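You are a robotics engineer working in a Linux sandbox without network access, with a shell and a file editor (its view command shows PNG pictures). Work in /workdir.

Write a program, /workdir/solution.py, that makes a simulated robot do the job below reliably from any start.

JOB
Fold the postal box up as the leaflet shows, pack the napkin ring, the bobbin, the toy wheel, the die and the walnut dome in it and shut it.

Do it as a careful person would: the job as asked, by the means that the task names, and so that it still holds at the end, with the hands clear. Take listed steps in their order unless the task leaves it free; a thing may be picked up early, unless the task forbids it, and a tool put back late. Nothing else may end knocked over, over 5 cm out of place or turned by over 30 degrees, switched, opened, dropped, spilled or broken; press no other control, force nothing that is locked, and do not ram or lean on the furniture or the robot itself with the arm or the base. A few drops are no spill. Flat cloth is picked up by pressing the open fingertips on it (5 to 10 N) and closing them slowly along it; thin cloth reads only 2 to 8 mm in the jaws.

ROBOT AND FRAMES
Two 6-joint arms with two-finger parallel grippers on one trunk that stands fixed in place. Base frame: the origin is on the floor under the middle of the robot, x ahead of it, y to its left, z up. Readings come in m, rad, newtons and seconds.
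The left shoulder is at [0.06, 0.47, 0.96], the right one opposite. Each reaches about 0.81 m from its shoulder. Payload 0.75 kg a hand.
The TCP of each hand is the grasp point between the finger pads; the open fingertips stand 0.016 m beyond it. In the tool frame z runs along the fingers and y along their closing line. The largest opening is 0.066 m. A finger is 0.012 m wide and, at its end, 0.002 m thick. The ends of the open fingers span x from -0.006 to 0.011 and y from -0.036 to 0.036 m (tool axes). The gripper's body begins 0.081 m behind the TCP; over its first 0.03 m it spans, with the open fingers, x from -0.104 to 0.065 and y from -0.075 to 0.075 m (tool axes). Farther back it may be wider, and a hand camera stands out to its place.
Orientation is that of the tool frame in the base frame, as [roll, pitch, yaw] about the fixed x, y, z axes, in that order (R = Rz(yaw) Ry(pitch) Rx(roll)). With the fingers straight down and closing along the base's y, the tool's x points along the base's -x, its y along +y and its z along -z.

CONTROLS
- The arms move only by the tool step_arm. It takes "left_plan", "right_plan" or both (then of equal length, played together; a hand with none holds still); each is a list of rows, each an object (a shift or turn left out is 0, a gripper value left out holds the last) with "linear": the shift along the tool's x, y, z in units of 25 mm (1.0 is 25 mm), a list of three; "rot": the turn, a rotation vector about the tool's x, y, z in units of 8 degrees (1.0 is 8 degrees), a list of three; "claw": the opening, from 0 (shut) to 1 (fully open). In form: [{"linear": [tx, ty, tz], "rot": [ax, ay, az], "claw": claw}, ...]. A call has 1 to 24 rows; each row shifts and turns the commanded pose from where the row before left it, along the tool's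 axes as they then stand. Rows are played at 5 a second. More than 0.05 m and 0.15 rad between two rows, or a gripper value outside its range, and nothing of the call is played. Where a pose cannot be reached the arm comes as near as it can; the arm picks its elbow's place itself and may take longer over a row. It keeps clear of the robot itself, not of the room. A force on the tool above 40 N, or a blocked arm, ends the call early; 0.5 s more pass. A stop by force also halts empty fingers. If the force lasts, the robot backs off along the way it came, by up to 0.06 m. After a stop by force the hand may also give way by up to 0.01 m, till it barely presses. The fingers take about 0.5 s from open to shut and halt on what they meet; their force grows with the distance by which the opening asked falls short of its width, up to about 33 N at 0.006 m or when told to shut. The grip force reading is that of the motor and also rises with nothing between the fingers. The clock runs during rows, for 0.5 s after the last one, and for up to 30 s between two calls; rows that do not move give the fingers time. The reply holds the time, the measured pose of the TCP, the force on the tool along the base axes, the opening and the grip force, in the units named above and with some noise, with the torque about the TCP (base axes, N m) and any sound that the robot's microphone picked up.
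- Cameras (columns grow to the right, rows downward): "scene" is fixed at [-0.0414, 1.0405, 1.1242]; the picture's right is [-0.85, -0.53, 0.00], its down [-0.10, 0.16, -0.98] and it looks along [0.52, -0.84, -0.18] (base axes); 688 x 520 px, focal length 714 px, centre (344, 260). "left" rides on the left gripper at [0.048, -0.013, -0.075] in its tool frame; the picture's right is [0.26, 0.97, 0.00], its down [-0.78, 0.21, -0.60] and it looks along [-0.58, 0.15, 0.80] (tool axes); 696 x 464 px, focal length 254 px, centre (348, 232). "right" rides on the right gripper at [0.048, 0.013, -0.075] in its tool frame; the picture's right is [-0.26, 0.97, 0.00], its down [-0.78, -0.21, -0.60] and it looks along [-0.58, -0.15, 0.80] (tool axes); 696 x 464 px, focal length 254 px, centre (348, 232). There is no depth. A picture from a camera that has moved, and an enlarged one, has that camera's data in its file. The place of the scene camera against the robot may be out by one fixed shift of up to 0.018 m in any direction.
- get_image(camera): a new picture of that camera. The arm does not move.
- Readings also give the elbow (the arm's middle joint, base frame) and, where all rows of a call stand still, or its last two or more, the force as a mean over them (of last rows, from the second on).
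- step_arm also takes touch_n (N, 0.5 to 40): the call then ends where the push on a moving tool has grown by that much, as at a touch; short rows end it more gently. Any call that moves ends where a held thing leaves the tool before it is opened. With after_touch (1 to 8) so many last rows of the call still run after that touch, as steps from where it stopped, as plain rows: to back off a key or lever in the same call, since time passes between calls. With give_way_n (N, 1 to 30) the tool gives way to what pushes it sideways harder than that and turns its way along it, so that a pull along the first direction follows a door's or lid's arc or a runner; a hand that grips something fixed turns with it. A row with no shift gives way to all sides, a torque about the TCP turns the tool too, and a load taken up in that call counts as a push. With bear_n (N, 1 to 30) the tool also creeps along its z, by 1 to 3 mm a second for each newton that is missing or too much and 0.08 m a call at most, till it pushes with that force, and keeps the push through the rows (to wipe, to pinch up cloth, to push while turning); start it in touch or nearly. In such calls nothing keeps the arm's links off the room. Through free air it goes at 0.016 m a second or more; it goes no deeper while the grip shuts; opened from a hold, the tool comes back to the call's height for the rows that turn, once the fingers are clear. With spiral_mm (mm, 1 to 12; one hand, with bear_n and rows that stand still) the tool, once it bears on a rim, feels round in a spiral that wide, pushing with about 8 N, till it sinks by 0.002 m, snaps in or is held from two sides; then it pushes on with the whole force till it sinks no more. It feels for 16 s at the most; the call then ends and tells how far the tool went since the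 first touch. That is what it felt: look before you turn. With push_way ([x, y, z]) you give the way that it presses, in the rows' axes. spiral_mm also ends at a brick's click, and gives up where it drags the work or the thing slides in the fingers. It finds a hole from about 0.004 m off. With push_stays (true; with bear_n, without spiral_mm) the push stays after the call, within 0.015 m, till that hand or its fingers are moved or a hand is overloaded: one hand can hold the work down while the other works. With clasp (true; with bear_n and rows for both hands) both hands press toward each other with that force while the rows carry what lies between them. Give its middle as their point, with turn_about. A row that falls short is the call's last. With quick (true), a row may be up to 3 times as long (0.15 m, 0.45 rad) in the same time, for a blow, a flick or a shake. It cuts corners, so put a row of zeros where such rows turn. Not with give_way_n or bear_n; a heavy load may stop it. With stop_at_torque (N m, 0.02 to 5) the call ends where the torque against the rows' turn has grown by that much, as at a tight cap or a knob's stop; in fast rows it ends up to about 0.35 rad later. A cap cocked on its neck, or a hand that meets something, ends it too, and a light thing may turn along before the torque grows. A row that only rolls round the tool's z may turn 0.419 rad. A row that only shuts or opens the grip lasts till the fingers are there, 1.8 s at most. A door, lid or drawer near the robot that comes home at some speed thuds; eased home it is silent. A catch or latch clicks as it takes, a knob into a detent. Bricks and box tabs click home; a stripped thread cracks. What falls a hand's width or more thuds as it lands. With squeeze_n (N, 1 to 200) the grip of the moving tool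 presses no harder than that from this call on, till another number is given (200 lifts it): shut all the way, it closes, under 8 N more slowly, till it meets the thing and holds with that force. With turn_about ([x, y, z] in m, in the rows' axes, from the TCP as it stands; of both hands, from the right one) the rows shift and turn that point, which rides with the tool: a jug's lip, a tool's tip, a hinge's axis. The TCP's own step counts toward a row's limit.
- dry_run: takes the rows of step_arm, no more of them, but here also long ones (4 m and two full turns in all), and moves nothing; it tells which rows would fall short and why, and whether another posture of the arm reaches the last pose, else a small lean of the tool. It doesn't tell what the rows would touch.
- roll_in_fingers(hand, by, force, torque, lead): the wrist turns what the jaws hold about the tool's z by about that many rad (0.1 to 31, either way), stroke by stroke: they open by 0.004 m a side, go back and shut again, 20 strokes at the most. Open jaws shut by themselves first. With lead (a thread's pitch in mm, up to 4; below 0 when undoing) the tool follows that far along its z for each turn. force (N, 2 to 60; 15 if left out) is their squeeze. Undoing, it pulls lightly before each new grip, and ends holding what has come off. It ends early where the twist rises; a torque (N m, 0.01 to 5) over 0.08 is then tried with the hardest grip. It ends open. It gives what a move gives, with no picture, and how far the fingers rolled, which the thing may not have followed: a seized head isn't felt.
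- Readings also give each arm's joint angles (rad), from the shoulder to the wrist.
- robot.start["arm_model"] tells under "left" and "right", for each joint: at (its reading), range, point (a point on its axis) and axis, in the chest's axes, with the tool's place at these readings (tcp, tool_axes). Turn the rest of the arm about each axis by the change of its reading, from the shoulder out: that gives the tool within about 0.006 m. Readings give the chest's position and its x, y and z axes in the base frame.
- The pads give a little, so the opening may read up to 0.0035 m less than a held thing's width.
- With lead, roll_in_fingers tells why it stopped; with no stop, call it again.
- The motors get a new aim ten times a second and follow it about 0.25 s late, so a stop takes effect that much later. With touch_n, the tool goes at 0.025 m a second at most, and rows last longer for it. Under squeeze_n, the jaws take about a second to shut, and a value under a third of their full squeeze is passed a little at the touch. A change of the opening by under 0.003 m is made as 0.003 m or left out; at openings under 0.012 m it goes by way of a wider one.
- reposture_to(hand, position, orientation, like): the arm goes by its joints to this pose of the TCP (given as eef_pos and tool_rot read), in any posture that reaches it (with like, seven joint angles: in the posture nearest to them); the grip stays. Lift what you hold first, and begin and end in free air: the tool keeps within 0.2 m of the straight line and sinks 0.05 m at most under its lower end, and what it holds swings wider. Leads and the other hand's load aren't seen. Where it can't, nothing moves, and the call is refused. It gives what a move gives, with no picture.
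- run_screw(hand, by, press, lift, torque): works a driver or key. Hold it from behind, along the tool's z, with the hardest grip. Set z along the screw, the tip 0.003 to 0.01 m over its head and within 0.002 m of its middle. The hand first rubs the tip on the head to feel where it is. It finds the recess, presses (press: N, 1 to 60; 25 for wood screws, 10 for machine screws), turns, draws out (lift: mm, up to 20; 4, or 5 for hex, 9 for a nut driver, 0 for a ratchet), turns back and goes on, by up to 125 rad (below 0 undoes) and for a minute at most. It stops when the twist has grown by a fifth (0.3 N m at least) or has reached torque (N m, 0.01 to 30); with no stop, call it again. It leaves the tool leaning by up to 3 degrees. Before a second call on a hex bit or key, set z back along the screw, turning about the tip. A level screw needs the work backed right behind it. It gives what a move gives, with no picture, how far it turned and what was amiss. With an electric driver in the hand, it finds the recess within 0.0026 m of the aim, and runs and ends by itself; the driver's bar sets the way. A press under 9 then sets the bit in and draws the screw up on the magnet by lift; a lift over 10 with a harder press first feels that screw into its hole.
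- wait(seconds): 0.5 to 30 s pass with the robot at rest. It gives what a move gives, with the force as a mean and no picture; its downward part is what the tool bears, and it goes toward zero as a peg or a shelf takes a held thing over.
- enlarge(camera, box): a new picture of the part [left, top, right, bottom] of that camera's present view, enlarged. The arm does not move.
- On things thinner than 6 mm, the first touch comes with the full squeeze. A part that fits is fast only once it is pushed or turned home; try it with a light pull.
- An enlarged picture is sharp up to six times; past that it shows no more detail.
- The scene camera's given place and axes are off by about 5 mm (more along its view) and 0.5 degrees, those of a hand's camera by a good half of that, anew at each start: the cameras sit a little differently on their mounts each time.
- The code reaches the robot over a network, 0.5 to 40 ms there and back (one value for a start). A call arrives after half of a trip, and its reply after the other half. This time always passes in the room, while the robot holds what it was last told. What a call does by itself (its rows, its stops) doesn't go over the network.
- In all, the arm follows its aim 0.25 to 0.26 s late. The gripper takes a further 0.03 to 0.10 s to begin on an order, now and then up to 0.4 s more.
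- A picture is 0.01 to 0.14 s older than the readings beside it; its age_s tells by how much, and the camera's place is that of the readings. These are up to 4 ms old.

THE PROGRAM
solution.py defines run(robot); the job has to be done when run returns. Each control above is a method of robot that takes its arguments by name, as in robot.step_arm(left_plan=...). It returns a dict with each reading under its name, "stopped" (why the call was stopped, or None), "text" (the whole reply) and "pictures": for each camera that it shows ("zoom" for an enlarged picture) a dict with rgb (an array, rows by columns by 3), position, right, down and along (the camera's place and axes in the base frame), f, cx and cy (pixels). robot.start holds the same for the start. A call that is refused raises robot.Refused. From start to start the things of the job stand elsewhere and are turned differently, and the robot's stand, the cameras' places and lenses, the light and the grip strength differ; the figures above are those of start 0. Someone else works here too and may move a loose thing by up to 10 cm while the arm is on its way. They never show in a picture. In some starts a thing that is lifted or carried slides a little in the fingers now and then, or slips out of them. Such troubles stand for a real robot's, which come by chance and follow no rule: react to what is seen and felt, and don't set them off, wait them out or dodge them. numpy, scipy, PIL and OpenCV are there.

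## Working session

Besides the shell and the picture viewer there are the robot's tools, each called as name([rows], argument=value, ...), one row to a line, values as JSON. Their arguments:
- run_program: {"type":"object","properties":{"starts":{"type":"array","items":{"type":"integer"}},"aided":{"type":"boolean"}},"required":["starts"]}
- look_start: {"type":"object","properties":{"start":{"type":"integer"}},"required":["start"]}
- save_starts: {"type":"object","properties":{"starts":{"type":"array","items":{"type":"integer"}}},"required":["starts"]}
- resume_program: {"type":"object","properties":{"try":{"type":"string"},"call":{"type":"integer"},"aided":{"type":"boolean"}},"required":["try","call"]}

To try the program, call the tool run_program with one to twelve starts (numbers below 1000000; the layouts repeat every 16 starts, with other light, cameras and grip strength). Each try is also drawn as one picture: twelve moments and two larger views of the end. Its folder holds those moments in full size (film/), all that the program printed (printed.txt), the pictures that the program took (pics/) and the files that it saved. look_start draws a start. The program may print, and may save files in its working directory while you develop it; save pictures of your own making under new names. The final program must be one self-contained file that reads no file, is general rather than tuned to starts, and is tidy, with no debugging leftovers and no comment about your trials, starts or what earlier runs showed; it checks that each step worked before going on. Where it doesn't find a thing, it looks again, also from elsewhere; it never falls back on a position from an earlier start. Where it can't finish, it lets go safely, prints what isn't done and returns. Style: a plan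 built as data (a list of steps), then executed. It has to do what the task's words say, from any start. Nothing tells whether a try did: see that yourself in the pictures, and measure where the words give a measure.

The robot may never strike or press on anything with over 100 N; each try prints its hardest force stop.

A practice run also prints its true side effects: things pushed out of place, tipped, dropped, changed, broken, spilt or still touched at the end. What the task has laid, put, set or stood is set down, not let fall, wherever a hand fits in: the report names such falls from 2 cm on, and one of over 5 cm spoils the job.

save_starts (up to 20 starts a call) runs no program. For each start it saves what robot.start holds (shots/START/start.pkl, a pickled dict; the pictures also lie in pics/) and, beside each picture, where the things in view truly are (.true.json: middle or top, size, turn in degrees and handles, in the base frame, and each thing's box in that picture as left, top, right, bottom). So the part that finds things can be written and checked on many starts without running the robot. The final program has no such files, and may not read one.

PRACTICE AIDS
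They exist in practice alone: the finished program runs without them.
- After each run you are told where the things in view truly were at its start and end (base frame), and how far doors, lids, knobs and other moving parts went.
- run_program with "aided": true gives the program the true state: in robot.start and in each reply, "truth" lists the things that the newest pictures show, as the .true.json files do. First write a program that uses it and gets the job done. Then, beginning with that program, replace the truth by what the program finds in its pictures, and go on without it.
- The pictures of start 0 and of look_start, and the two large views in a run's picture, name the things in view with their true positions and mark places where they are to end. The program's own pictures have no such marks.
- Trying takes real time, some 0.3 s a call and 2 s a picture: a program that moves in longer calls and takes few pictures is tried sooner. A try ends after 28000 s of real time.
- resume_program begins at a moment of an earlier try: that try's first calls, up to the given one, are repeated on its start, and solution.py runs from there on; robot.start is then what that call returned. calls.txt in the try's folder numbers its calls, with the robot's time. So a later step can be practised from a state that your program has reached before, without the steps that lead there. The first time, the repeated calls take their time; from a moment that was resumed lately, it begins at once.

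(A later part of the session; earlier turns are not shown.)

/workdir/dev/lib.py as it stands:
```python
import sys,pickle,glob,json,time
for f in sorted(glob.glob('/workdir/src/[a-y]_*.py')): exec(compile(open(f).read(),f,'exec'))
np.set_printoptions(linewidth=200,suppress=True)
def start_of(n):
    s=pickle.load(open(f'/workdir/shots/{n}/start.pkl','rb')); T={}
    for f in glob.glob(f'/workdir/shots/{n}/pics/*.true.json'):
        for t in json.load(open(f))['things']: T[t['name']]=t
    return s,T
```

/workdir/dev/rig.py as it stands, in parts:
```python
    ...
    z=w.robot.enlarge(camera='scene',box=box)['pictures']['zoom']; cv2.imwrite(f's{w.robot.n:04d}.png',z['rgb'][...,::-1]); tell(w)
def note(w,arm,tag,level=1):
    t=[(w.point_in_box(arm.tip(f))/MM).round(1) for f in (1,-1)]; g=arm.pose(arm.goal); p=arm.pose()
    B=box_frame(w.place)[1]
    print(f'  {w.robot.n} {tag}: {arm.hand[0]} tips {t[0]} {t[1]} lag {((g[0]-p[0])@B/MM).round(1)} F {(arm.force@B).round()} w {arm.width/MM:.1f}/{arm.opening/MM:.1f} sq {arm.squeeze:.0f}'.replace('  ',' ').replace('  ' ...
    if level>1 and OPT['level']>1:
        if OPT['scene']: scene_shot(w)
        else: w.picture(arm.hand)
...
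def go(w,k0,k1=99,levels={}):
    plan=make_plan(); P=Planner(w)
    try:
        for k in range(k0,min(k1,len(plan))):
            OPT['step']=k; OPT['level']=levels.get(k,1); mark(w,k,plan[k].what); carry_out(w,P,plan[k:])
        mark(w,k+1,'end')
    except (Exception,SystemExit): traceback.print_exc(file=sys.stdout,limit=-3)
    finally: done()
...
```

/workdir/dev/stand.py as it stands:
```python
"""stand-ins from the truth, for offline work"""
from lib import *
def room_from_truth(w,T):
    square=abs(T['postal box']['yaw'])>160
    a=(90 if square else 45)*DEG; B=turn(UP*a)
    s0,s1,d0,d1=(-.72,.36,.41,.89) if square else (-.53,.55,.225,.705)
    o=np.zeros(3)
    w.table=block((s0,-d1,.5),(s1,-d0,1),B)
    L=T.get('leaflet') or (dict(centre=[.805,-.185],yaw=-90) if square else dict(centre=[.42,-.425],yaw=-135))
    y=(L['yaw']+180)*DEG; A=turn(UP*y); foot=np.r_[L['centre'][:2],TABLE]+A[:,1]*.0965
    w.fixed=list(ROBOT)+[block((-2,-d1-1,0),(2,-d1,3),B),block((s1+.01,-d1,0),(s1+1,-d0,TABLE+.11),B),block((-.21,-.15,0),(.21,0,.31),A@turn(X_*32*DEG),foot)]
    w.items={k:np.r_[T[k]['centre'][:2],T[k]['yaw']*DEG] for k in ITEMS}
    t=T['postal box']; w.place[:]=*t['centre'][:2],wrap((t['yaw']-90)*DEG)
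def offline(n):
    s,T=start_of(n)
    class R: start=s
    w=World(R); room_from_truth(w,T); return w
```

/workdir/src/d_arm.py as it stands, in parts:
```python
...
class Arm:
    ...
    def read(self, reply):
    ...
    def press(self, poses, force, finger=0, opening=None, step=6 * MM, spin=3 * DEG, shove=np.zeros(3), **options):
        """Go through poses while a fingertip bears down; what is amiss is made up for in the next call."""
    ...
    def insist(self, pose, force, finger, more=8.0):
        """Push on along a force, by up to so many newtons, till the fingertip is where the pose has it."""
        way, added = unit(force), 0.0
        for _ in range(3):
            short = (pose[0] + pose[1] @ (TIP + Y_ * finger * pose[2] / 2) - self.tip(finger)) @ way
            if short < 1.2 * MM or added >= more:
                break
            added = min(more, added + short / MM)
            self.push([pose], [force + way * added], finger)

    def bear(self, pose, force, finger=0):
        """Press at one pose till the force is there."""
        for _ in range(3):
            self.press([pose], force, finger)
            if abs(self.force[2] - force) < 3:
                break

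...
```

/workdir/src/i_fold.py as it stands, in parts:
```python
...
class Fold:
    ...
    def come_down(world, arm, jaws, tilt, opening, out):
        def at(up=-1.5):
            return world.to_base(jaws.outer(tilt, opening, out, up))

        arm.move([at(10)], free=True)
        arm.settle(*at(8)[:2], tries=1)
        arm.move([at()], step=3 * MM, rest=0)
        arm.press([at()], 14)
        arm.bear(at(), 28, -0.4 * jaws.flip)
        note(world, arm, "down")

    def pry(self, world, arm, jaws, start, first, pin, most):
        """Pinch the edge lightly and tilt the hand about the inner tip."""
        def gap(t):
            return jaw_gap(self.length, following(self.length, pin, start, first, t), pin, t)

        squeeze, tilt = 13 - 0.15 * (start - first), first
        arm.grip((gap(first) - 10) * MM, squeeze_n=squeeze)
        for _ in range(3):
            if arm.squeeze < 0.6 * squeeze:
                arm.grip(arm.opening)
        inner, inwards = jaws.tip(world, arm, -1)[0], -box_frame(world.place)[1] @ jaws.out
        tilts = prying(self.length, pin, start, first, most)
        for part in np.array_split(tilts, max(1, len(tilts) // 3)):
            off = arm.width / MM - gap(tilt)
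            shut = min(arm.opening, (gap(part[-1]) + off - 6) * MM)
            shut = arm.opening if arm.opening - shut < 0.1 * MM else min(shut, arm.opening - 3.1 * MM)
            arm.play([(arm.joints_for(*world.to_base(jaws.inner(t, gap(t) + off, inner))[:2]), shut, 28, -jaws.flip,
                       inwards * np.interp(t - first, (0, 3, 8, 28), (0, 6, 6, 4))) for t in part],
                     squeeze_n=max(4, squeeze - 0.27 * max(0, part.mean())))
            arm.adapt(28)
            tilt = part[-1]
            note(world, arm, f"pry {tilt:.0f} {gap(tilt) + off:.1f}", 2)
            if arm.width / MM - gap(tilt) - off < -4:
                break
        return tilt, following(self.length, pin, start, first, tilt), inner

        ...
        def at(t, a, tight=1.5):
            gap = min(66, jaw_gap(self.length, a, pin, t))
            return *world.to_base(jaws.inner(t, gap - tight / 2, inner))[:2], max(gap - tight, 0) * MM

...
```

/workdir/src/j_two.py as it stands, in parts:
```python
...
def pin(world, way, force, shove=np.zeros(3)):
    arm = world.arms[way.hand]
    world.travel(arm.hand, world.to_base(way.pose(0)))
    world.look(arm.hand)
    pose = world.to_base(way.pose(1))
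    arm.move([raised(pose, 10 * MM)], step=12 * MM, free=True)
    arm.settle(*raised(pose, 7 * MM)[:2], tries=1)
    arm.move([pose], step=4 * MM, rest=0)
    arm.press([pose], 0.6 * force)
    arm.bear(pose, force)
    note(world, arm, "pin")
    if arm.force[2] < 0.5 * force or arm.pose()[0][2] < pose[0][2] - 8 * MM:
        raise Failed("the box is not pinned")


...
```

```bash
cd /workdir; cat runs/064*/out.txt
```

```text
left 0.9791666666666666
right 1.0
   T 3 {box: (0.262, -0.194, 30.0, 0), napkin ring: (0.415, 0.015, 0.754, 0), bobbin: (0.496, 0.049, 0.756, 0), toy wheel: (0.463, -0.054, 0.75, 0), die: (0.575, -0.016, 0.755, 0), walnut dome: (0.571, -0.095, 0.754, 0)}
  doubt 0.7  3 look r n 267 good 1.00 dx [-5.6 -1.   3.9] err [2.4 1.9] 0.8 
  doubt 1.4  7 look l n 286 good 0.76 dx [-8.6  2.6 -6.2] err [3.2 3.8] 0.5 
MARK 7 15s 8s  [0] fold the right side to 24 degrees
  route from [0.053 0.322] 30 -> here right cost 0.35 score 0.95 {'most': 44} (1, 20)
  11 look r n 230 good 1.00 dx [ 1.5 -2.8  0.1] err [1.1 4.1] 0.5 {'right side': (0, 0)}
 17 down: r tips [ 25.4 128.4 -0.2] [26. 63.1 2.3] lag [-0.7 -0.2 0.6] F [-5. -5. 31.] w 65.3/66.0 sq 0
 19 pry 1 59.8: r tips [ 25.7 127.5 3.1] [26. 67.7 2.2] lag [-0.7 -0.2 1. ] F [-0. 6. 23.] w 59.8/51.1 sq 11
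 20 pry 9 59.1: r tips [ 25.9 125.9 11. ] [25.9 67.2 2.4] lag [-0.8 0.2 1.1] F [ 1. 7. 21.] w 59.3/51.1 sq 9
 21 pry 18 57.9: r tips [ 25.7 114.6 17. ] [25.9 67.1 2.5] lag [-0.8 4.2 2.7] F [ 1. 2. 23.] w 49.7/51.1 sq 0
   T 25 {box: (0.26, -0.191, 30.0, 0)}
  doubt 3.4  25 look r n 299 good 0.74 dx [-0.3 -3.2  0.2] err [1.8 3.9] 0.5 {'right side': (-1, 0)}
  route from [0.053 0.317] 30 -> here right cost 0.35 score 0.81 {'most': 44} (1, 20)
  27 look r n 227 good 1.00 dx [ 0.7 -0.8  0.2] err [1.2 4.1] 0.6 {'right side': (0, 0)}
 33 down: r tips [ 24.3 128. -0.2] [25.1 63.2 2.4] lag [ 0.3 -0.1 0.6] F [-15. -11. 29.] w 64.8/66.0 sq 0
 35 pry 1 58.6: r tips [ 25.9 127.1 2.8] [25.5 68.5 2.3] lag [-0.7 -0.2 1.2] F [-4. 5. 24.] w 58.6/51.0 sq 11
 36 pry 9 57.9: r tips [ 26.1 125.6 10.4] [25.6 68. 2.3] lag [-0.7 0.1 1.3] F [-3. 6. 25.] w 58.1/51.0 sq 10
 37 pry 18 56.7: r tips [ 25.7 114. 17. ] [25.7 68.2 2.7] lag [-0.8 4.2 2.5] F [-5. 0. 25.] w 48.0/47.9 sq 0
   T 41 {box: (0.259, -0.188, 30.0, 0)}
  doubt 3.4  41 look r n 293 good 0.73 dx [-0.9 -2.9 -0.3] err [1.7 4. ] 0.6 {'right side': (0, 0)}
  route from [0.054 0.314] 31 -> here right cost 0.35 score 0.71 {'most': 44} (1, 20)
  43 look r n 227 good 1.00 dx [ 0.2 -0.5  0.3] err [1.5 4.2] 0.7 {'right side': (0, 0)}
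 48 down: r tips [ 25.2 129. -0.4] [25.4 63.5 2.3] lag [-0.3 -0.7 0.7] F [-5. -5. 27.] w 65.5/66.0 sq 0
 50 pry 1 60.3: r tips [ 25.7 126.8 3.3] [25.8 66.6 2.4] lag [-0.7 -0. 1. ] F [-2. 7. 23.] w 60.2/50.7 sq 11
 51 pry 9 59.5: r tips [ 25.6 125.2 10.7] [25.8 66.3 2.4] lag [-0.6 0.1 1.3] F [ 1. 7. 24.] w 59.5/50.7 sq 10
 52 pry 18 58.1: r tips [ 25.4 112.1 17. ] [25.8 66.1 2.4] lag [-0.6 5.1 2.8] F [ 0. 2. 28.] w 48.2/50.7 sq 0
  doubt 3.4  56 look r n 301 good 0.72 dx [-0.7 -1.  -0.1] err [1.4 3.6] 0.6 {'right side': (0, 0)}
  route from [0.055 0.313] 31 -> here right cost 0.35 score 0.70 {'most': 44} (1, 20)
  58 look r n 228 good 1.00 dx [ 0.5 -0.8  0.2] err [1.  3.9] 0.6 {'right side': (0, 0)}
   STOP 64 stopped in row 1 (right hand): the force on the tool passed its limit at 43 N (the readings are from after the stop); th
Trying to fold the right side to 24 degrees: the right arm was stopped in row 1 (right hand): the force on the tool passed its limit at 43 N (the readings are from after the stop); the commanded pose is now the measured one.
Traceback (most recent call last):
  File "/workdir/src/d_arm.py", line 206, in bear
    self.press([pose], force, finger)
    ~~~~~~~~~~^^^^^^^^^^^^^^^^^^^^^^^
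  File "/workdir/src/d_arm.py", line 182, in press
    self.play([(q, o, force, finger, shove) for q, o in zip(qs, openings)], **options)
    ~~~~~~~~~^^^^^^^^^^^^^^^^^^^^^^^^^^^^^^^^^^^^^^^^^^^^^^^^^^^^^^^^^^^^^^^^^^^^^^^^^
  File "/workdir/src/d_arm.py", line 142, in play
    raise Failed(f"the {self.hand} arm was {reply['stopped']}")
lib.Failed: the right arm was stopped in row 1 (right hand): the force on the tool passed its limit at 43 N (the readings are from after the stop); the commanded pose is now the measured one

During handling of the above exception, another exception occurred:

Traceback (most recent call last):
  File "/workdir/dev/rig.py", line 92, in go
    OPT['step']=k; OPT['level']=levels.get(k,1); mark(w,k,plan[k].what); carry_out(w,P,plan[k:])
                                                                         ~~~~~~~~~^^^^^^^^^^^^^^
  File "/workdir/src/m_run.py", line 40, in carry_out
    world.find_box()
    ~~~~~~~~~~~~~~^^
  File "/workdir/dev/rig.py", line 64, in find_box
    def find_box(w): raise SystemExit
                     ^^^^^^^^^^^^^^^^
SystemExit
```

```bash
cd /workdir; head -50 runs/062_start14/out.txt | cut -c1-200; grep -n "def \|squeeze" dev/prim8.py | head -40
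```

```text
FOLD right side 0 160
  look 1 192 1.0 dx [-1.2  0.2  0. ] [-0.  -0.  -0.1] box [ 0.5376 -0.3352] -171.4 {'right side': 2}
    TRUE {} [([0.534, -0.335, 0.741], -171.0, 0)]
    TRUE {} [([0.534, -0.335, 0.741], -171.0, 0)]
   press: in -18.1 -0.1 al 0.0 out 47.1 0.0 F -1 -0 26 T 0.46 w 65.3 S 0 e 0.2 b 6 
   sq: in -16.0 -0.3 al 0.0 out 44.2 0.0 F 3 -0 27 T -0.78 w 60.3 S 11 e 0.1 b 6 
   1 exp 60.2 6 phi 5: in -15.9 -0.6 al 0.1 out 44.1 3.4 F 11 -1 28 T -0.98 w 60.0 S 10 e 0.3 b 6 
   9 exp 59.4 16 phi 16: in -16.2 -0.4 al 0.1 out 42.5 11.5 F 16 -1 30 T -0.98 w 59.3 S 9 e 0.1 b 4 
   18 exp 58.1 29 phi 29: in -16.9 -0.5 al 0.1 out 38.7 19.9 F 17 -1 31 T -0.78 w 58.2 S 6 e 0.4 b 3 
   27 exp 56.4 42 phi 41: in -17.5 -0.1 al 0.1 out 33.2 27.7 F 17 -1 31 T -0.48 w 56.4 S 5 e 0.5 b 1 
   36 exp 54.1 54 phi 53: in -19.4 0.1 al 0.0 out 24.8 33.9 F 17 -1 30 T -0.28 w 53.8 S 3 e 0.8 b -1 
   44 exp 51.3 65 phi 64: in -19.5 0.1 al 0.0 out 18.0 38.0 F 17 -1 31 T -0.11 w 51.3 S 3 e 1.1 b -2 
    TRUE {'right side': 30} [([0.536, -0.335, 0.741], -171.0, 0)]
MARK 46
FOLD right side 30 160
  look 2 193 0.9 dx [ 0.1  1.2 -0.1] [ 0.2 -0.  -0.1] box [ 0.5377 -0.3352] -171.4 {'right side': 30}
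    TRUE {'right side': 30} [([0.536, -0.335, 0.741], -171.0, 0)]
    TRUE {'right side': 30} [([0.536, -0.335, 0.741], -171.0, 0)]
   press: in -22.9 -0.2 al 1.1 out 41.6 -0.2 F -2 2 26 T 0.68 w 64.6 S 0 e 0.1 b 2 
   sq: in -20.4 -0.7 al 0.8 out 41.5 -0.3 F 1 1 32 T -0.10 w 61.9 S 6 e 0.3 b 2 
   1 exp 60.9 36 phi 32: in -20.2 -0.6 al 1.0 out 35.5 3.2 F 5 1 27 T -0.72 w 55.7 S 8 e 0.5 b 3 
GAVE
   18 66 o 47.5 phi 59: in -20.2 -0.4 al 0.4 out 27.3 17.8 F 5 0 26 T -0.62 w 49.9 S 7 e 0.2 b 2 
   34 93 o 38.2 phi 91: in -20.2 0.1 al 0.5 out 11.1 23.9 F 10 0 30 T -0.42 w 37.5 S 0 e 0.5 b -2 
   44 120 o 23.7 phi 122: in -20.8 0.2 al 0.5 out -5.7 17.4 F 15 0 25 T -0.06 w 20.7 S 0 e 0.7 b -2 
   44 140 o 13.7 phi 135: in -20.0 0.7 al 0.5 out -10.3 12.7 F 5 2 21 T 0.36 w 13.3 S 4 e 1.0 b -0 
   44 160 o 7.2 phi 119: in -30.0 2.6 al -2.0 out -24.8 10.2 F 9 -1 2 T -0.19 w 6.9 S 2 e 2.5 b 13 
    TRUE {'right side': 69, 'right front ear': -1, 'right back ear': -1, 'back wall': -2} [([0.517, -0.339, 0.877], -172.0, 63)]
MARK 72
FOLD right side 69 160
  look 3 197 0.27 dx [-0.  0. -0.] [-0.  0. -0.] box [ 0.5377 -0.3352] -171.4 {'right side': 72}
    TRUE {'right side': 69, 'right front ear': -1, 'right back ear': -1, 'back wall': -2} [([0.518, -0.339, 0.882], -172.0, 65)]
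    TRUE {'right side': 69, 'right front ear': -1, 'right back ear': -1, 'back wall': -2} [([0.518, -0.339, 0.882], -172.0, 66)]
   press: in -26.2 -0.3 al 0.7 out 23.0 -0.1 F -2 2 27 T 0.68 w 49.2 S 0 e 0.4 b 2 
   27 95 o 36.2 phi 66: in -26.8 -0.0 al 0.1 out 5.3 19.4 F 11 0 29 T -0.33 w 36.1 S 0 e 0.7 b -1 
   44 121 o 25.2 phi 87: in -27.8 0.1 al 0.3 out -6.6 22.6 F 12 -1 27 T -0.03 w 28.8 S 0 e 1.4 b -2 
   44 141 o 15.6 phi 101: in -37.0 5.9 al -0.2 out -24.6 19.5 F 5 1 3 T -0.09 w 16.3 S 3 e 3.6 b 10 
   44 160 o 8.5 phi 118: in -29.0 5.3 al -1.0 out -21.8 14.8 F -2 1 3 T -0.01 w 9.7 S 1 e 1.7 b 20 
    TRUE {'right side': 68, 'right front ear': 1, 'right back ear': -1, 'right lid wing': 1} [([0.565, -0.331, 0.742], -171.0, 0)]
MARK 93
FOLD right side 68 160
  look 4 180 0.86 dx [0.2 2.4 0.1] [-0.  -0.   0.1] box [ 0.5661 -0.331 ] -171.1 {'right side': 66}
    TRUE {'right side': 68, 'right front ear': 1, 'right back ear': -1, 'right lid wing': 1} [([0.565, -0.331, 0.742], -171.0, 0)]
    TRUE {'right side': 68, 'right front ear': 1, 'right back ear': -1, 'right lid wing': 1} [([0.565, -0.331, 0.742], -171.0, 0)]
   press: in -25.6 -0.6 al -0.9 out 23.8 -0.3 F 10 -2 27 T 0.28 w 49.5 S 0 e 0.4 b 5 
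   27 94 o 36.1 phi 98: in -26.2 -0.2 al -1.2 out 4.6 18.2 F 16 -5 28 T -0.26 w 34.5 S 0 e 0.5 b 3 
FAILED out of the right arm's reach
    TRUE {'right side': 70, 'right back ear': -1, 'right front ear': 1} [([0.575, -0.33, 0.741], -172.0, 0)]
MARK 108
   pushed phi 70: in -58.4 49.3 al 2.0 out -20.4 70.3 F -7 1 -2 T -0.05 w 42.1 S 0 e 9.6 b 11 
2:def ear3(w,h,name,end=163,rho=36,zt=25,up=87,side=83,lift=6,pitch=9):
5:    def at(s,t,z=0,k=0):
11:    a.move([at(s0,t0,22,-pitch/2)],free=True); a.move([at(s0,t0,0,-pitch/2)],free=True); a.grip(0,squeeze_n=200); w.rep(h,'grip')
19:    def __init__(s,w,name,along=0,flip=1,lean=0,h='right'):
24:    def phi(s,tag):
27:    def pry(s,end,N=29,S=13,d=20,B=6,talk=False,soft=(5,25)):
31:        a.grip((gap(t0)-10)*MM,squeeze_n=S)
33:            if a.squeeze>S*.6: break
41:            a.play([(a.joints_for(*s.pose(x,gap(x)+off,v)),c,k(x,N,28),-s.flip,inward*k(x,B,4)*min(1,(x-t0)/3)) for x in ts],squeeze_n=max(4,S-.27*max(0,ts.mean()))); t=ts[-1]; a.adapt(k(t,N,28))
45:    def roll(s,end,N=26,S=16,T=40,dmax=99):
51:        def at(t,f,pre=3.5): o=needed(L,f,d,t); return (*s.pose(t,o-pre/3,-d),(o-pre)*MM)
53:            a.press([at(*x) for x in way[k:k+3]],N,-s.flip,squeeze_n=S,spin=5*DEG); s.phi(f'{way[k+2][0]:.0f} {way[k+2][1]:.0f} o {a.opening*1e3:.1f}')
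57:    def __init__(s,*a,**k):
60:    def fold(s,end,N=28,S=13,d=27,T=44,talk=True):
65:            S-=(f0-t0)*.15; a.grip((gap(t0)-10)*MM,squeeze_n=S)
67:                if a.squeeze>S*.6: break
73:                a.play([(a.joints_for(*s.pose(x,gap(x)+off,v)),c,N,-s.flip,inward*np.interp(x-t0,(0,3,8,28),(0,6,6,4))) for x in ts],squeeze_n=max(4,S-.27*max(0,ts.mean()))); t=ts[-1]; a.adapt(N)
80:            def at(t,f,pre=1.5): o=needed(L,f,d,t); return (*s.pose(t,o-pre/2,v),(o-pre)*MM)
82:                a.press([at(*x) for x in part],N-4,-s.flip,squeeze_n=10,spin=5*DEG); t,f=part[-1]; say(f'{t:.0f} {f:.0f} o {a.opening*1e3:.1f}')
86:def carry(w,h,frm,to,lean=20):
88:    p,R=tool(frm,z,y); q,_=tool(to,z,y); a.swing(a.joints_for(p+UP*.08,R),.066); a.move([(p+UP*.03,R)],free=True); a.move([(p,R)],free=True); a.grip(0,squeeze_n=15); print('ITEM',a.width,a.squeeze)
89:    a.move([(p+UP*.05,R),(q+UP*.05,R)],step=20*MM); a.move([(q,R)]); a.grip(.066,squeeze_n=200); a.move([(q+UP*.12,R)],step=20*MM)
90:def pin(w,h,at,back,lean,N,z=1.5):
98:def unpin(w,h):
100:def front_path():
103:def front(w,h,holder):
105:    def poses(l,part): return [(*l.outer(t,o,v,z),o*MM) for t,o,v,z in part]
111:    def tell(tag): l.phi(tag); w.tell()
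115:    for x in C: a.move([x],squeeze_n=200); tell('shut')
118:    a.grip(0); tell('squeeze'); print(sounds(a)); w.scene((70,0,20),.1)
121:    def ladder(s,end,rest,n=4,**k):
128:def reverse(w,l):
```

```bash
cd /workdir; python3 - <<'E'
p='src/i_fold.py'; s=open(p).read()
s=s.replace("squeeze, tilt = 13 - 0.15 * (start - first), first","squeeze, tilt = 20 - 0.3 * (start - first), first")
s=s.replace("squeeze_n=max(4, squeeze - 0.27 * max(0, part.mean())))","squeeze_n=max(4, squeeze - 0.5 * max(0, part.mean() - 8)))")
s=s.replace("""        arm.press([at()], 14)
        arm.bear(at(), 28, -0.4 * jaws.flip)""","""        arm.bear(at(), 27, -0.4 * jaws.flip)""")
open(p,'w').write(s)
p='src/d_arm.py'; s=open(p).read()
s=s.replace("""        for _ in range(3):
            self.press([pose], force, finger)
            if abs(self.force[2] - force) < 3:
                break
""","""        for share in (0.5, 0.8, 1, 1, 1):
            self.press([pose], force * share, finger)
            note(None, self, f"bear {force * share:.0f} boost {self.boost:.0f} trim {(self.trim * 1e3).round()}", 0)
            if abs(self.force[2] - force) < 3:
                break
""")
open(p,'w').write(s)
p='src/j_two.py'; s=open(p).read()
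s=s.replace("""    arm.press([pose], 0.6 * force)
""","")
open(p,'w').write(s)
p='dev/rig.py'; s=open(p).read()
s=s.replace("""def note(w,arm,tag,level=1):
""","""def note(w,arm,tag,level=1):
    if w is None: print('     ',tag,arm.force.round()); return
""")
s=s.replace("traceback.print_exc(file=sys.stdout,limit=-3)","traceback.print_exc(file=sys.stdout,limit=-3,chain=False)")
open(p,'w').write(s)
E
```

```text
(no output)
```

run_program(starts=[1,0], aided=true)

```text
start 1: the program ran to its end; ended at 77 s after 37 calls; force stops 1, the hardest at 40 N; side effects: none; picture: runs/065_start1/film.png
truly, at the start (base frame, m): postal box middle [0.262, -0.194, 0.741], turned 120.0 degrees; napkin ring middle [0.415, 0.015, 0.754], turned -128.0 degrees; postal box inside top [0.26, -0.195, 0.743], turned 120.0 degrees; bobbin middle [0.496, 0.049, 0.756], turned -125.0 degrees; toy wheel middle [0.463, -0.054, 0.75], turned -127.0 degrees; die middle [0.575, -0.016, 0.755], turned -102.0 degrees; walnut dome middle [0.571, -0.095, 0.754], turned -138.0 degrees; postal box front wall middle [0.356, -0.141, 0.741], turned to -0.0 degrees (shut 90.0, open 0.0); postal box left front ear middle [0.408, -0.229, 0.741], turned to -0.0 degrees (shut 90.0, open 0.0); postal box wall top middle [0.377, -0.129, 0.741], turned to -0.0 degrees (shut 90.0, open 0.0); postal box inner wall middle [0.399, -0.116, 0.741], turned to 0.0 degrees (shut 90.0, open 0.0); leaflet middle [0.423, -0.413, 0.873], turned -132.0 degrees; postal box left side middle [0.313, -0.284, 0.741], turned to 0.0 degrees (shut 90.0, open 0.0); postal box right front ear middle [0.306, -0.05, 0.741], turned to -0.0 degrees (shut 90.0, open 0.0); postal box right side middle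 [0.21, -0.105, 0.741], turned to 0.0 degrees (shut 90.0, open 0.0); postal box left back ear middle [0.219, -0.337, 0.741], turned to 0.0 degrees (shut 90.0, open 0.0)
truly, at the end (base frame, m): postal box middle [0.263, -0.205, 0.741], turned 118.0 degrees; napkin ring middle [0.415, 0.015, 0.754], turned -128.0 degrees; postal box inside top [0.262, -0.205, 0.743], turned 118.0 degrees; bobbin middle [0.496, 0.049, 0.756], turned -125.0 degrees; toy wheel middle [0.463, -0.054, 0.75], turned -127.0 degrees; die middle [0.575, -0.016, 0.755], turned -102.0 degrees; walnut dome middle [0.571, -0.095, 0.754], turned -138.0 degrees; postal box right side middle [0.215, -0.114, 0.745], turned to 10.1 degrees (shut 90.0, open 0.0); postal box right front ear middle [0.312, -0.062, 0.745], turned to 0.0 degrees (shut 90.0, open 0.0); postal box front wall middle [0.359, -0.153, 0.742], turned to 0.2 degrees (shut 90.0, open 0.0); postal box wall top middle [0.38, -0.142, 0.742], turned to -0.0 degrees (shut 90.0, open 0.0); postal box inner wall middle [0.402, -0.13, 0.742], turned to -0.0 degrees (shut 90.0, open 0.0); postal box back wall middle [0.168, -0.256, 0.741], turned to 0.0 degrees (shut 90.0, open 0.0); postal box left side middle [0.312, -0.296, 0.741], turned to 0.0 degrees (shut 90.0, open 0.0); postal box left front ear middle [0.409, -0.243, 0.742], turned to 0.2 degrees (shut 90.0, open 0.0); postal box left back ear middle [0.217, -0.346, 0.742], turned to 0.0 degrees (shut 90.0, open 0.0)
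truly, parts that move: postal box front wall turns from 90 (shut) to 0 (open) degrees: -0 at the start, -0 to 0.3 on the way, 0.2 at the end; postal box left front ear turns from 90 (shut) to 0 (open) degrees: -0 at the start, -0 to 0.2 on the way, 0.2 at the end; postal box wall top turns from 90 (shut) to 0 (open) degrees: -0 at the start, -0 to -0 on the way, -0 at the end; postal box inner wall turns from 90 (shut) to 0 (open) degrees: 0 at the start, 0 to 0 on the way, -0 at the end; postal box left side turns from 90 (shut) to 0 (open) degrees: 0 at the start, 0 to 0 on the way, 0 at the end; postal box right front ear turns from 90 (shut) to 0 (open) degrees: -0 at the start, -0 to -0 on the way, 0 at the end; postal box right side turns from 90 (shut) to 0 (open) degrees: 0 at the start, 0 to 15 on the way, 10.1 at the end; postal box left back ear turns from 90 (shut) to 0 (open) degrees: 0 at the start, 0 to 0 on the way, 0 at the end

start 0: the program ran to its end; ended at 378 s after 224 calls; force stops 1, the hardest at 40 N; side effects: none; picture: runs/065_start0/film.png
truly, at the start (base frame, m): postal box middle [0.539, -0.195, 0.741], turned 179.0 degrees; napkin ring middle [0.47, 0.077, 0.754], turned -84.0 degrees; postal box inside top [0.539, -0.196, 0.743], turned 179.0 degrees; bobbin middle [0.589, 0.221, 0.756], turned -76.0 degrees; toy wheel middle [0.591, 0.071, 0.75], turned -118.0 degrees; die middle [0.695, 0.192, 0.755], turned -42.0 degrees; walnut dome middle [0.663, 0.124, 0.754], turned -111.0 degrees; postal box right front ear middle [0.438, -0.083, 0.741], turned to -0.0 degrees (shut 90.0, open 0.0); cross divider middle [0.328, 0.602, 0.771], turned -90.0 degrees; cross divider middle [0.28, 0.602, 0.771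], turned -90.0 degrees; postal box right side middle [0.436, -0.193, 0.741], turned to 0.0 degrees (shut 90.0, open 0.0); cross divider middle [0.376, 0.602, 0.771], turned -90.0 degrees; small slotted board middle [0.328, 0.603, 0.749], turned -90.0 degrees; postal box front wall middle [0.541, -0.086, 0.741], turned to -0.0 degrees (shut 90.0, open 0.0); postal box wall top middle [0.541, -0.061, 0.741], turned to 0.0 degrees (shut 90.0, open 0.0); postal box inner wall middle [0.541, -0.037, 0.741], turned to 0.0 degrees (shut 90.0, open 0.0)
truly, at the end (base frame, m): postal box middle [0.491, -0.36, 0.741], turned -179.0 degrees; napkin ring middle [0.47, 0.077, 0.754], turned -84.0 degrees; postal box inside top [0.491, -0.362, 0.743], turned -179.0 degrees; bobbin middle [0.589, 0.221, 0.756], turned -76.0 degrees; toy wheel middle [0.591, 0.071, 0.75], turned -118.0 degrees; die middle [0.695, 0.192, 0.755], turned -42.0 degrees; walnut dome middle [0.663, 0.124, 0.754], turned -111.0 degrees; postal box front wall middle [0.489, -0.252, 0.742], turned to 0.4 degrees (shut 90.0, open 0.0); postal box wall top middle [0.489, -0.227, 0.742], turned to -0.1 degrees (shut 90.0, open 0.0); postal box left front ear middle [0.578, -0.249, 0.763], turned to -12.5 degrees (shut 90.0, open 0.0); postal box inner wall middle [0.488, -0.203, 0.742], turned to -0.0 degrees (shut 90.0, open 0.0); postal box right front ear middle [0.398, -0.253, 0.762], turned to -19.5 degrees (shut 90.0, open 0.0); postal box right side middle [0.409, -0.362, 0.763], turned to 86.8 degrees (shut 90.0, open 0.0); postal box left side middle [0.574, -0.359, 0.763], turned to 87.2 degrees (shut 90.0, open 0.0); postal box back wall middle [0.493, -0.469, 0.742], turned to 0.0 degrees (shut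 90.0, open 0.0); postal box left back ear middle [0.581, -0.466, 0.763], turned to -12.8 degrees (shut 90.0, open 0.0)
truly, parts that move: postal box right front ear turns from 90 (shut) to 0 (open) degrees: -0 at the start, -42.3 to 0.3 on the way, -19.5 at the end; postal box right side turns from 90 (shut) to 0 (open) degrees: 0 at the start, 0 to 152.8 on the way, 86.8 at the end; postal box front wall turns from 90 (shut) to 0 (open) degrees: -0 at the start, -0 to 0.4 on the way, 0.4 at the end; postal box wall top turns from 90 (shut) to 0 (open) degrees: 0 at the start, -0.1 to 0 on the way, -0.1 at the end; postal box inner wall turns from 90 (shut) to 0 (open) degrees: 0 at the start, 0 to 0 on the way, -0 at the end; postal box right back ear turns from 90 (shut) to 0 (open) degrees: 0 at the start, -42.7 to 0.9 on the way, -19.8 at the end; postal box back wall turns from 90 (shut) to 0 (open) degrees: -0 at the start, -0 to 0.2 on the way, 0 at the end; postal box left side turns from 90 (shut) to 0 (open) degrees: 0 at the start, 0 to 149.6 on the way, 87.2 at the end
```

```bash
cd /workdir; cat runs/065_start1/out.txt | cut -c1-170
```

```text
left 0.9791666666666666
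right 1.0
   T 3 {box: (0.262, -0.194, 30.0, 0), napkin ring: (0.415, 0.015, 0.754, 0), bobbin: (0.496, 0.049, 0.756, 0), toy wheel: (0.463, -0.054, 0.75, 0), die: (0.575, -0.016, 
  doubt 0.7  3 look r n 267 good 1.00 dx [-5.5 -1.1  3.8] err [2.3 1.8] 0.8 
  doubt 1.4  7 look l n 282 good 0.76 dx [-8.4  2.8 -6. ] err [3.1 3.6] 0.5 
MARK 7 15s 8s  [0] fold the right side to 24 degrees
  route from [0.053 0.322] 30 -> here right cost 0.35 score 0.95 {'most': 44} (1, 20)
  12 look r n 237 good 1.00 dx [ 1.6 -2.6  0.1] err [1.1 3.9] 0.5 {'right side': (0, 0)}
      bear 14 boost 0 trim [-1.  0.  1.  2.  4.  1.] [-1. -3. 13.]
      bear 22 boost -1 trim [-2.  1.  2.  4.  9.  4.] [ 0. -3. 24.]
      bear 27 boost -1 trim [-3.  1.  2.  5. 14.  8.] [ 2. -2. 27.]
 18 down: r tips [ 26.6 129.2 -0.3] [27.1 63.8 2.4] lag [-1.7 -1. 0.5] F [ 1. -2. 27.] w 65.5/66.0 sq 0
 20 pry 1 57.6: r tips [ 26.9 125.8 3.4] [26.8 68.2 2.2] lag [-1.7 0.2 0.9] F [ 5. 9. 20.] w 57.6/50.4 sq 14
 21 pry 9 56.9: r tips [ 26.5 123.7 10.6] [26.7 67.2 2.3] lag [-1.5 1. 1.2] F [ 6. 8. 21.] w 57.1/50.4 sq 13
 22 pry 18 55.7: r tips [ 24.8 113. 15.9] [25.2 71.9 2.7] lag [0.1 2.5 2.9] F [ 5. 11. 25.] w 43.2/47.3 sq 0
   T 26 {right side: 8, box: (0.26, -0.2, 30.0, 0)}
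  doubt 3.4  26 look r n 301 good 0.73 dx [3.7 5.2 0. ] err [2.3 4. ] 0.3 {'right side': (6, 8)}
  route from [0.047 0.324] 30 -> here right cost 0.35 score 0.87 {'most': 44} (1, 20)
  28 look r n 228 good 1.00 dx [ 0.8 -0.6  0.1] err [1.8 4.2] 0.4 {'right side': (8, 8)}
      bear 14 boost -1 trim [-1. -0. -2. -0. -4.  9.] [-3. -7. 15.]
      bear 22 boost -5 trim [-1.  0. -3. -1. -7. 23.] [ -5. -12.  28.]
 33 down: r tips [ 22.3 127.1 -0.3] [23.6 62.2 2.3] lag [1.9 0.7 0.7] F [-10. -8. 28.] w 65.0/66.0 sq 0
   STOP 35 stopped in row 3 (right hand): the force on the tool passed its limit at 40 N (the readings are from after the stop); th
Trying to fold the right side to 24 degrees: the right arm was stopped in row 3 (right hand): the force on the tool passed its limit at 40 N (the readings are from after 
Traceback (most recent call last):
  File "/workdir/dev/rig.py", line 93, in go
    OPT['step']=k; OPT['level']=levels.get(k,1); mark(w,k,plan[k].what); carry_out(w,P,plan[k:])
                                                                         ~~~~~~~~~^^^^^^^^^^^^^^
  File "/workdir/src/m_run.py", line 40, in carry_out
    world.find_box()
    ~~~~~~~~~~~~~~^^
  File "/workdir/dev/rig.py", line 65, in find_box
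    def find_box(w): raise SystemExit
                     ^^^^^^^^^^^^^^^^
SystemExit
```

```bash
cd /workdir; grep -v "bear\|route\|look r.*good 1.00" runs/065_start0/out.txt | cut -c1-150 | sed 's/r tips//'
```

```text
left 0.9375
right 1.0
   T 3 {box: (0.539, -0.195, 89.0, 0), napkin ring: (0.47, 0.077, 0.754, 0), bobbin: (0.589, 0.221, 0.756, 0), toy wheel: (0.591, 0.071, 0.75, 0), die
  doubt 1.5  7 look l n 410 good 1.00 dx [ 5.  -3.7 -1.3] err [-1.7  0.3] 0.7 
MARK 7 16s 8s  [0] fold the right side to 24 degrees
  12 look r n 122 good 0.97 dx [ 1.5 -0.2  0.8] err [-2.7 -0.2] 0.4 
 18 drag:  [-56.9 7. 0.2] [-113.1 6.9 0.2] lag [-4.4 2.2 1.3] F [ 8. -6. 12.] w 56.2/56.0 sq 1
 19 drag:  [-103.6 18.2 0.1] [-158.5 17.3 0. ] lag [-3.7 -0.8 1.4] F [ 9. -6. 19.] w 54.9/56.0 sq 0
 20 drag:  [-151.2 23.4 0.3] [-206.6 23.  0.1] lag [-1.1 1.5 1.3] F [ 9. -5. 16.] w 55.4/56.0 sq 0
   T 23 {right back ear: 1, box: (0.517, -0.316, 90.0, 0)}
  SYNC place
  25 look r n 93 good 0.97 dx [-0.5 -0.6 -0.2] err [-2.7 -2.6] 0.5 
 31 drag:  [-27.8 4.8 -0.3] [-83.4 4.5 -0.4] lag [-0.8 0.4 1.9] F [ 8. -5. 15.] w 55.6/56.0 sq 0
   T 34 {box: (0.512, -0.337, 90.0, 0)}
  37 look r n 181 good 0.99 dx [-1.1 -0.3 -0. ] err [-2.9 -1.6] 0.3 {'right side': (0, 0)}
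 45 down:  [ 0.1 128.7 -3.2] [ 0.3 64.3 -0.3] lag [-0.2 -0.9 1.7] F [ 3. -1. 21.] w 64.4/66.0 sq 1
   STOP 46 stopped in row 1 (right hand): the force on the tool passed its limit at 40 N (the readings are from after the stop); th
 50 pry 1 50.3:  [ -0.6 118.2 0.3] [-0.5 72.7 -0.7] lag [0.5 0. 2.3] F [ 3. 8. 28.] w 45.5/44.3 sq 4
   T 54 {right side: 1, box: (0.52, -0.338, 90.0, 0)}
  56 look r n 184 good 0.99 dx [-0.7  1.6  0.1] err [-4.5 -2.1] -0.4 {'right side': (1, 1)}
 64 down:  [ 0.1 130.3 -3.2] [ 0.2 64.9 -0.5] lag [-0.2 -2. 1.8] F [ 2. 5. 25.] w 65.5/66.0 sq 0
 66 pry 1 58.2:  [ -0.1 124.1 0.4] [ 0. 66.1 -0.6] lag [0. 0.1 2.2] F [-2. 16. 33.] w 58.1/49.7 sq 18
 67 pry 9 57.6:  [ 0.2 121.4 7.7] [ 0.1 64.4 -0.5] lag [-0. 1.7 2.5] F [-2. 15. 30.] w 57.6/49.7 sq 17
 68 pry 18 56.4:  [ 0.2 117.5 16.5] [ 0.1 63.8 -0.2] lag [-0.1 2.4 2.5] F [-3. 15. 30.] w 56.3/49.7 sq 16
 69 pry 27 54.6:  [ 0.2 112.6 24.2] [ 0.2 63.5 0.2] lag [-0.2 2.4 2.4] F [-2. 15. 33.] w 54.7/46.6 sq 9
 70 pry 36 52.6:  [ 0.1 106.1 30.8] [ 0.1 63. 0.6] lag [-0. 2.9 2.2] F [-2. 17. 32.] w 52.6/46.6 sq 6
 71 pry 44 50.3:  [ 0.4 99.1 35.3] [ 0.4 62.5 1. ] lag [-0.4 3.3 2.1] F [-2. 16. 33.] w 50.2/43.5 sq 3
   T 75 {right side: 29, box: (0.523, -0.338, 90.0, 0)}
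  doubt 2.8  75 look r n 357 good 0.98 dx [0.3 2.5 0. ] err [-5.2 -2. ] -0.3 {'right side': (29, 29)}
MARK 75 129s 89s  [1] fold the right side to 55 degrees
  77 look r n 125 good 0.88 dx [-0.3  1.4  0. ] err [-4.1 -1.6] -0.2 
 82 drag:  [-8.2 10.1 -0.2] [-63.1 10.2 -0.1] lag [ 0.2 -1.1 1.6] F [ 1. -10. 15.] w 54.9/56.0 sq 0
   T 85 {box: (0.51, -0.34, 89.0, 0)}
  88 look r n 165 good 0.97 dx [-0.2  0.1  0.1] err [-3.4 -1.6] 0.2 {'right side': (29, 29)}
 96 down:  [ -0.2 125.4 -3.3] [-0.2 59.8 -0.7] lag [ 0.2 -1.2 2. ] F [ 0. 6. 27.] w 65.7/66.0 sq 0
 98 pry 1 54.8:  [ -0.5 110.3 0.3] [-0.3 60.8 -0.5] lag [0.5 2.7 2.2] F [-1. 10. 28.] w 49.5/47.4 sq 4
 99 roll 20 75 42.1:  [-0.2 99.6 13.7] [-0.2 61.1 -0.2] lag [0.2 0.7 2.7] F [-2. 8. 29.] w 40.9/42.1 sq 0
 100 roll 34 95 35.8:  [-0.1 89.7 19.4] [-0.1 60.8 0.2] lag [0. 0.7 3. ] F [-3. 12. 32.] w 34.7/35.8 sq 0
 101 roll 44 115 26.3:  [ 0.1 76.8 16.5] [ 0. 60.1 0.7] lag [-0. 2.1 3.5] F [-3. 11. 31.] w 23.0/26.3 sq 0
 102 roll 44 135 14.3:  [ 0.5 68.7 10.2] [ 0.4 59. 1.1] lag [-0.4 2.4 2.3] F [-3. 15. 28.] w 13.3/14.3 sq 0
   T 107 {right back ear: -1, right side: 72, right front ear: -1, box: (0.516, -0.34, 89.0, 0)}
  doubt 2.5  107 look r n 312 good 0.96 dx [-1.   6.2 -0.1] err [-2.8 -1.3] -0.2 {'right side': (70, 72)}
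MARK 107 181s 119s  [2] fold the right side to 84 degrees
  109 look r n 185 good 0.97 dx [ 0.4 -0.2  0.3] err [-2.9 -1.5] -0.2 {'right side': (71, 72)}
 117 down:  [ -1. 102.3 -3.2] [-1.2 39. -0.5] lag [ 1.1 -1.5 1.8] F [-2. 4. 23.] w 63.4/65.1 sq 0
 118 roll 32 98 51.4:  [-0.9 81. 26.6] [-1. 38.9 0.6] lag [1. 1.1 2.7] F [-5. 13. 29.] w 49.5/51.4 sq 0
   T 119 {right side: 102}
 120 roll 35 125 34.1:  [-0.8 66.7 20.5] [-0.9 38.4 0.5] lag [0.9 0.8 2.2] F [-6. 17. 29.] w 34.6/34.1 sq 0
   T 121 {right side: 126}
 122 roll 35 145 24.9:  [-0.6 58.8 15.9] [-0.6 37. 0.9] lag [0.6 1.6 1.5] F [-4. 14. 29.] w 26.5/24.9 sq 4
   T 123 {right side: 142, right back ear: -14, right front ear: -14}
 124 roll 21 165 17.4:  [-0.2 55.3 11.5] [-0.1 36.6 4.5] lag [ 0.2 1.4 -2.6] F [-3. 4. 26.] w 20.0/17.4 sq 8
   T 125 {right side: 153, right front ear: -42, right back ear: -43, box: (0.519, -0.339, 89.0, 0)}
   T 130 {right front ear: -20, right side: 88, right back ear: -20, box: (0.522, -0.338, 88.0, 0)}
  doubt 3.0  130 look r n 234 good 0.93 dx [-2.5  6.9 -0.4] err [-2.5 -1.2] 0.5 {'right side': (85, 88)}
MARK 130 213s 142s  [3] fold the left side to 24 degrees
 138 drag:  [-29.7 8.1 -0. ] [-86.4 6.9 0.1] lag [-2.8 0.7 1.5] F [ 7. -7. 14.] w 56.7/56.0 sq 0
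   T 141 {right side: 87, box: (0.513, -0.358, 90.0, 0)}
  doubt 0.8  141 look r n 333 good 0.92 dx [-1.9 -1.3 -0.7] err [-3.2 -1.8] -0.3 
  144 look r n 155 good 0.95 dx [-0.6  0.6  0. ] err [-2.8 -1.4] -0.3 {'left side': (1, 0)}
 151 down:  [ 0.7 -63.7 0.1] [ 0.2 -127.4 -2.5] lag [-0.4 -0. 2. ] F [ 1. -2. 29.] w 63.7/66.0 sq 0
 153 pry 1 57.3:  [ -0.1 -67.1 0.2] [ 0.1 -124.3 0.7] lag [ 0.2 -1.1 2.5] F [ 2. -15. 22.] w 57.2/50.8 sq 18
 154 pry 9 56.6:  [ -0.2 -66.4 0.3] [ -0.1 -122.3 8.4] lag [ 0.1 -1.8 2.5] F [ 3. -17. 28.] w 56.5/47.7 sq 20
 155 pry 18 55.3:  [ -0.4 -66.2 0.8] [ -0.2 -119.4 17.1] lag [ 0.2 -1.7 2.3] F [ 4. -14. 27.] w 55.6/47.7 sq 13
 156 pry 27 53.8:  [ -0.2 -66.2 0.7] [ 0.1 -114.6 24.6] lag [ 0. -1.9 2.6] F [ 3. -10. 29.] w 54.0/47.7 sq 9
 157 pry 36 51.7:  [ 0.2 -66.1 1.1] [ 0.5 -108.6 31.1] lag [-0.3 -1.9 2.4] F [-1. -3. 28.] w 52.0/44.6 sq 5
 158 pry 44 49.5:  [ 0.4 -67. 1. ] [ -0.2 -98.1 30. ] lag [ 0.2 -3.4 5.1] F [-2. 3. 26.] w 42.5/41.5 sq 0
   T 163 {left side: 24}
  doubt 3.4  163 look r n 403 good 0.92 dx [-0.8  0.2 -1. ] err [-2.7 -1.3] 0.5 {'left side': (24, 24)}
MARK 163 273s 177s  [4] fold the left side to 55 degrees
  166 look r n 159 good 0.97 dx [ 0.2 -0.   0.1] err [-2.8 -1.4] 0.5 {'left side': (25, 24)}
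 172 down:  [ -0.9 -60.6 0.4] [ -1.6 -125.7 -2.4] lag [1.2 0.7 1.9] F [-1. 5. 27.] w 65.2/66.0 sq 0
 174 pry 1 57.5:  [ -0.9 -63.5 0.1] [ -1.3 -121.3 0.9] lag [ 1.1 -1.3 2.5] F [ 1. -18. 26.] w 57.8/48.1 sq 10
 175 pry 9 55.8:  [ -1.2 -63.7 0.2] [ -1.6 -118.7 8.3] lag [ 1.3 -1.4 2.6] F [ 0. -17. 29.] w 55.6/48.1 sq 10
 176 pry 18 52.4:  [ -1.2 -63.2 0.6] [ -1.5 -113. 16.1] lag [ 1.3 -1.8 2.5] F [ -1. -15. 28.] w 52.2/45.0 sq 9
 177 roll 31 83 41.4:  [ -0.5 -64.3 0.8] [ -0.1 -100.7 22.4] lag [ 0.3 -0.7 2.5] F [-1. -2. 26.] w 42.3/41.4 sq 3
   STOP 178 stopped in row 5 (right hand): the held thing left the tool; the commanded pose is now the measured one
 179 roll 44 109 29.9:  [ 0.7 -65.1 1.6] [ 0.6 -86.3 21.1] lag [-0.5 -0.2 2.7] F [-1. -7. 15.] w 28.8/29.9 sq 0
 180 roll 44 135 13.7:  [ 0.7 -65.5 1.2] [ 0.7 -75. 10.2] lag [-0.6 -0. 3. ] F [-2. -7. 27.] w 13.1/13.7 sq 0
   T 186 {left side: 68, left front ear: -1, left back ear: -1, box: (0.509, -0.359, 90.0, 0)}
  doubt 2.4  186 look r n 339 good 0.92 dx [ 0.8 -4.9 -0.7] err [-3.1 -0.4] -0.2 {'left side': (67, 68)}
MARK 186 314s 202s  [5] fold the left side to 84 degrees
  189 look r n 143 good 0.99 dx [ 0.3 -0.  -0. ] err [-3.2 -0.6] -0.2 {'left side': (67, 68)}
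 195 down:  [ -0.2 -38.8 -0.1] [ -0.7 -103.4 -2.6] lag [0.5 0.1 2.2] F [-1. -1. 27.] w 64.6/66.0 sq 0
 196 roll 29 95 52.4:  [ 0.2 -38.1 1.1] [ -0.2 -84.8 27.1] lag [-0. -0.4 2.2] F [-0. -6. 14.] w 53.5/52.4 sq 0
 197 roll 35 123 34.9:  [ 0.6 -37.9 1.2] [ 0.7 -67.5 21.6] lag [-0.5 -0.7 2.2] F [-0. -6. 18.] w 36.0/34.9 sq 0
 198 roll 35 144 25.2:  [ 0.6 -38.1 1.2] [ 0.8 -60. 16.3] lag [-0.6 -0.5 2.1] F [ -0. -10. 18.] w 26.6/25.2 sq 6
 199 roll 21 165 17.5:  [ 0.5 -38.2 6.2] [ 0.6 -55.8 13. ] lag [-0.8 -0.5 -3.2] F [ 1. 0. 27.] w 18.9/17.5 sq 6
   T 204 {left front ear: -7, left side: 81, box: (0.498, -0.359, 91.0, 0)}
  doubt 2.0  204 look r n 337 good 0.91 dx [  0.5 -13.2  -0.5] err [-2.8 -1. ] -0.2 {'left side': (80, 81)}
   T 207 {left back ear: -8}
  207 look r n 148 good 0.98 dx [ 0.5 -0.   0.2] err [-2.9 -1.3] -0.2 {'left side': (81, 81)}
 215 down:  [ -0.2 -35.8 0.4] [ -0.6 -93.6 -2.6] lag [ 0.4 -0.8 2. ] F [-1. 9. 23.] w 57.8/58.0 sq 0
 216 roll 34 109 47.2:  [ 0.2 -36.3 1. ] [ 0.6 -74.6 26.4] lag [-0.3 -0. 3.1] F [-1. -4. 16.] w 45.9/47.2 sq 0
 217 roll 33 137 31.2:  [ 0.4 -35.7 1.3] [ 0.8 -62.2 18.6] lag [-0.5 -0.3 2.2] F [-2. -7. 20.] w 31.7/31.2 sq 0
 218 roll 24 158 22.5:  [ 0.8 -34.8 3.6] [ 0.9 -57.6 13.9] lag [-1. -0.3 -0.7] F [ 0. -2. 24.] w 25.0/22.5 sq 8
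 219 roll 2 179 18.3:  [ 0.7 -41.3 10.4] [ 0.6 -58.8 11.5] lag [-0.8 4.3 -8.2] F [-0. 4. 31.] w 17.6/18.3 sq 1
   T 224 {left front ear: -12, left side: 87, left back ear: -13, box: (0.491, -0.36, 91.0, 0)}
  doubt 2.1  224 look r n 329 good 0.93 dx [ 1.  -7.5  0.2] err [-2.2 -1.3] 0.3 {'left side': (86, 87)}
MARK 224 378s 240s  [6] end
```

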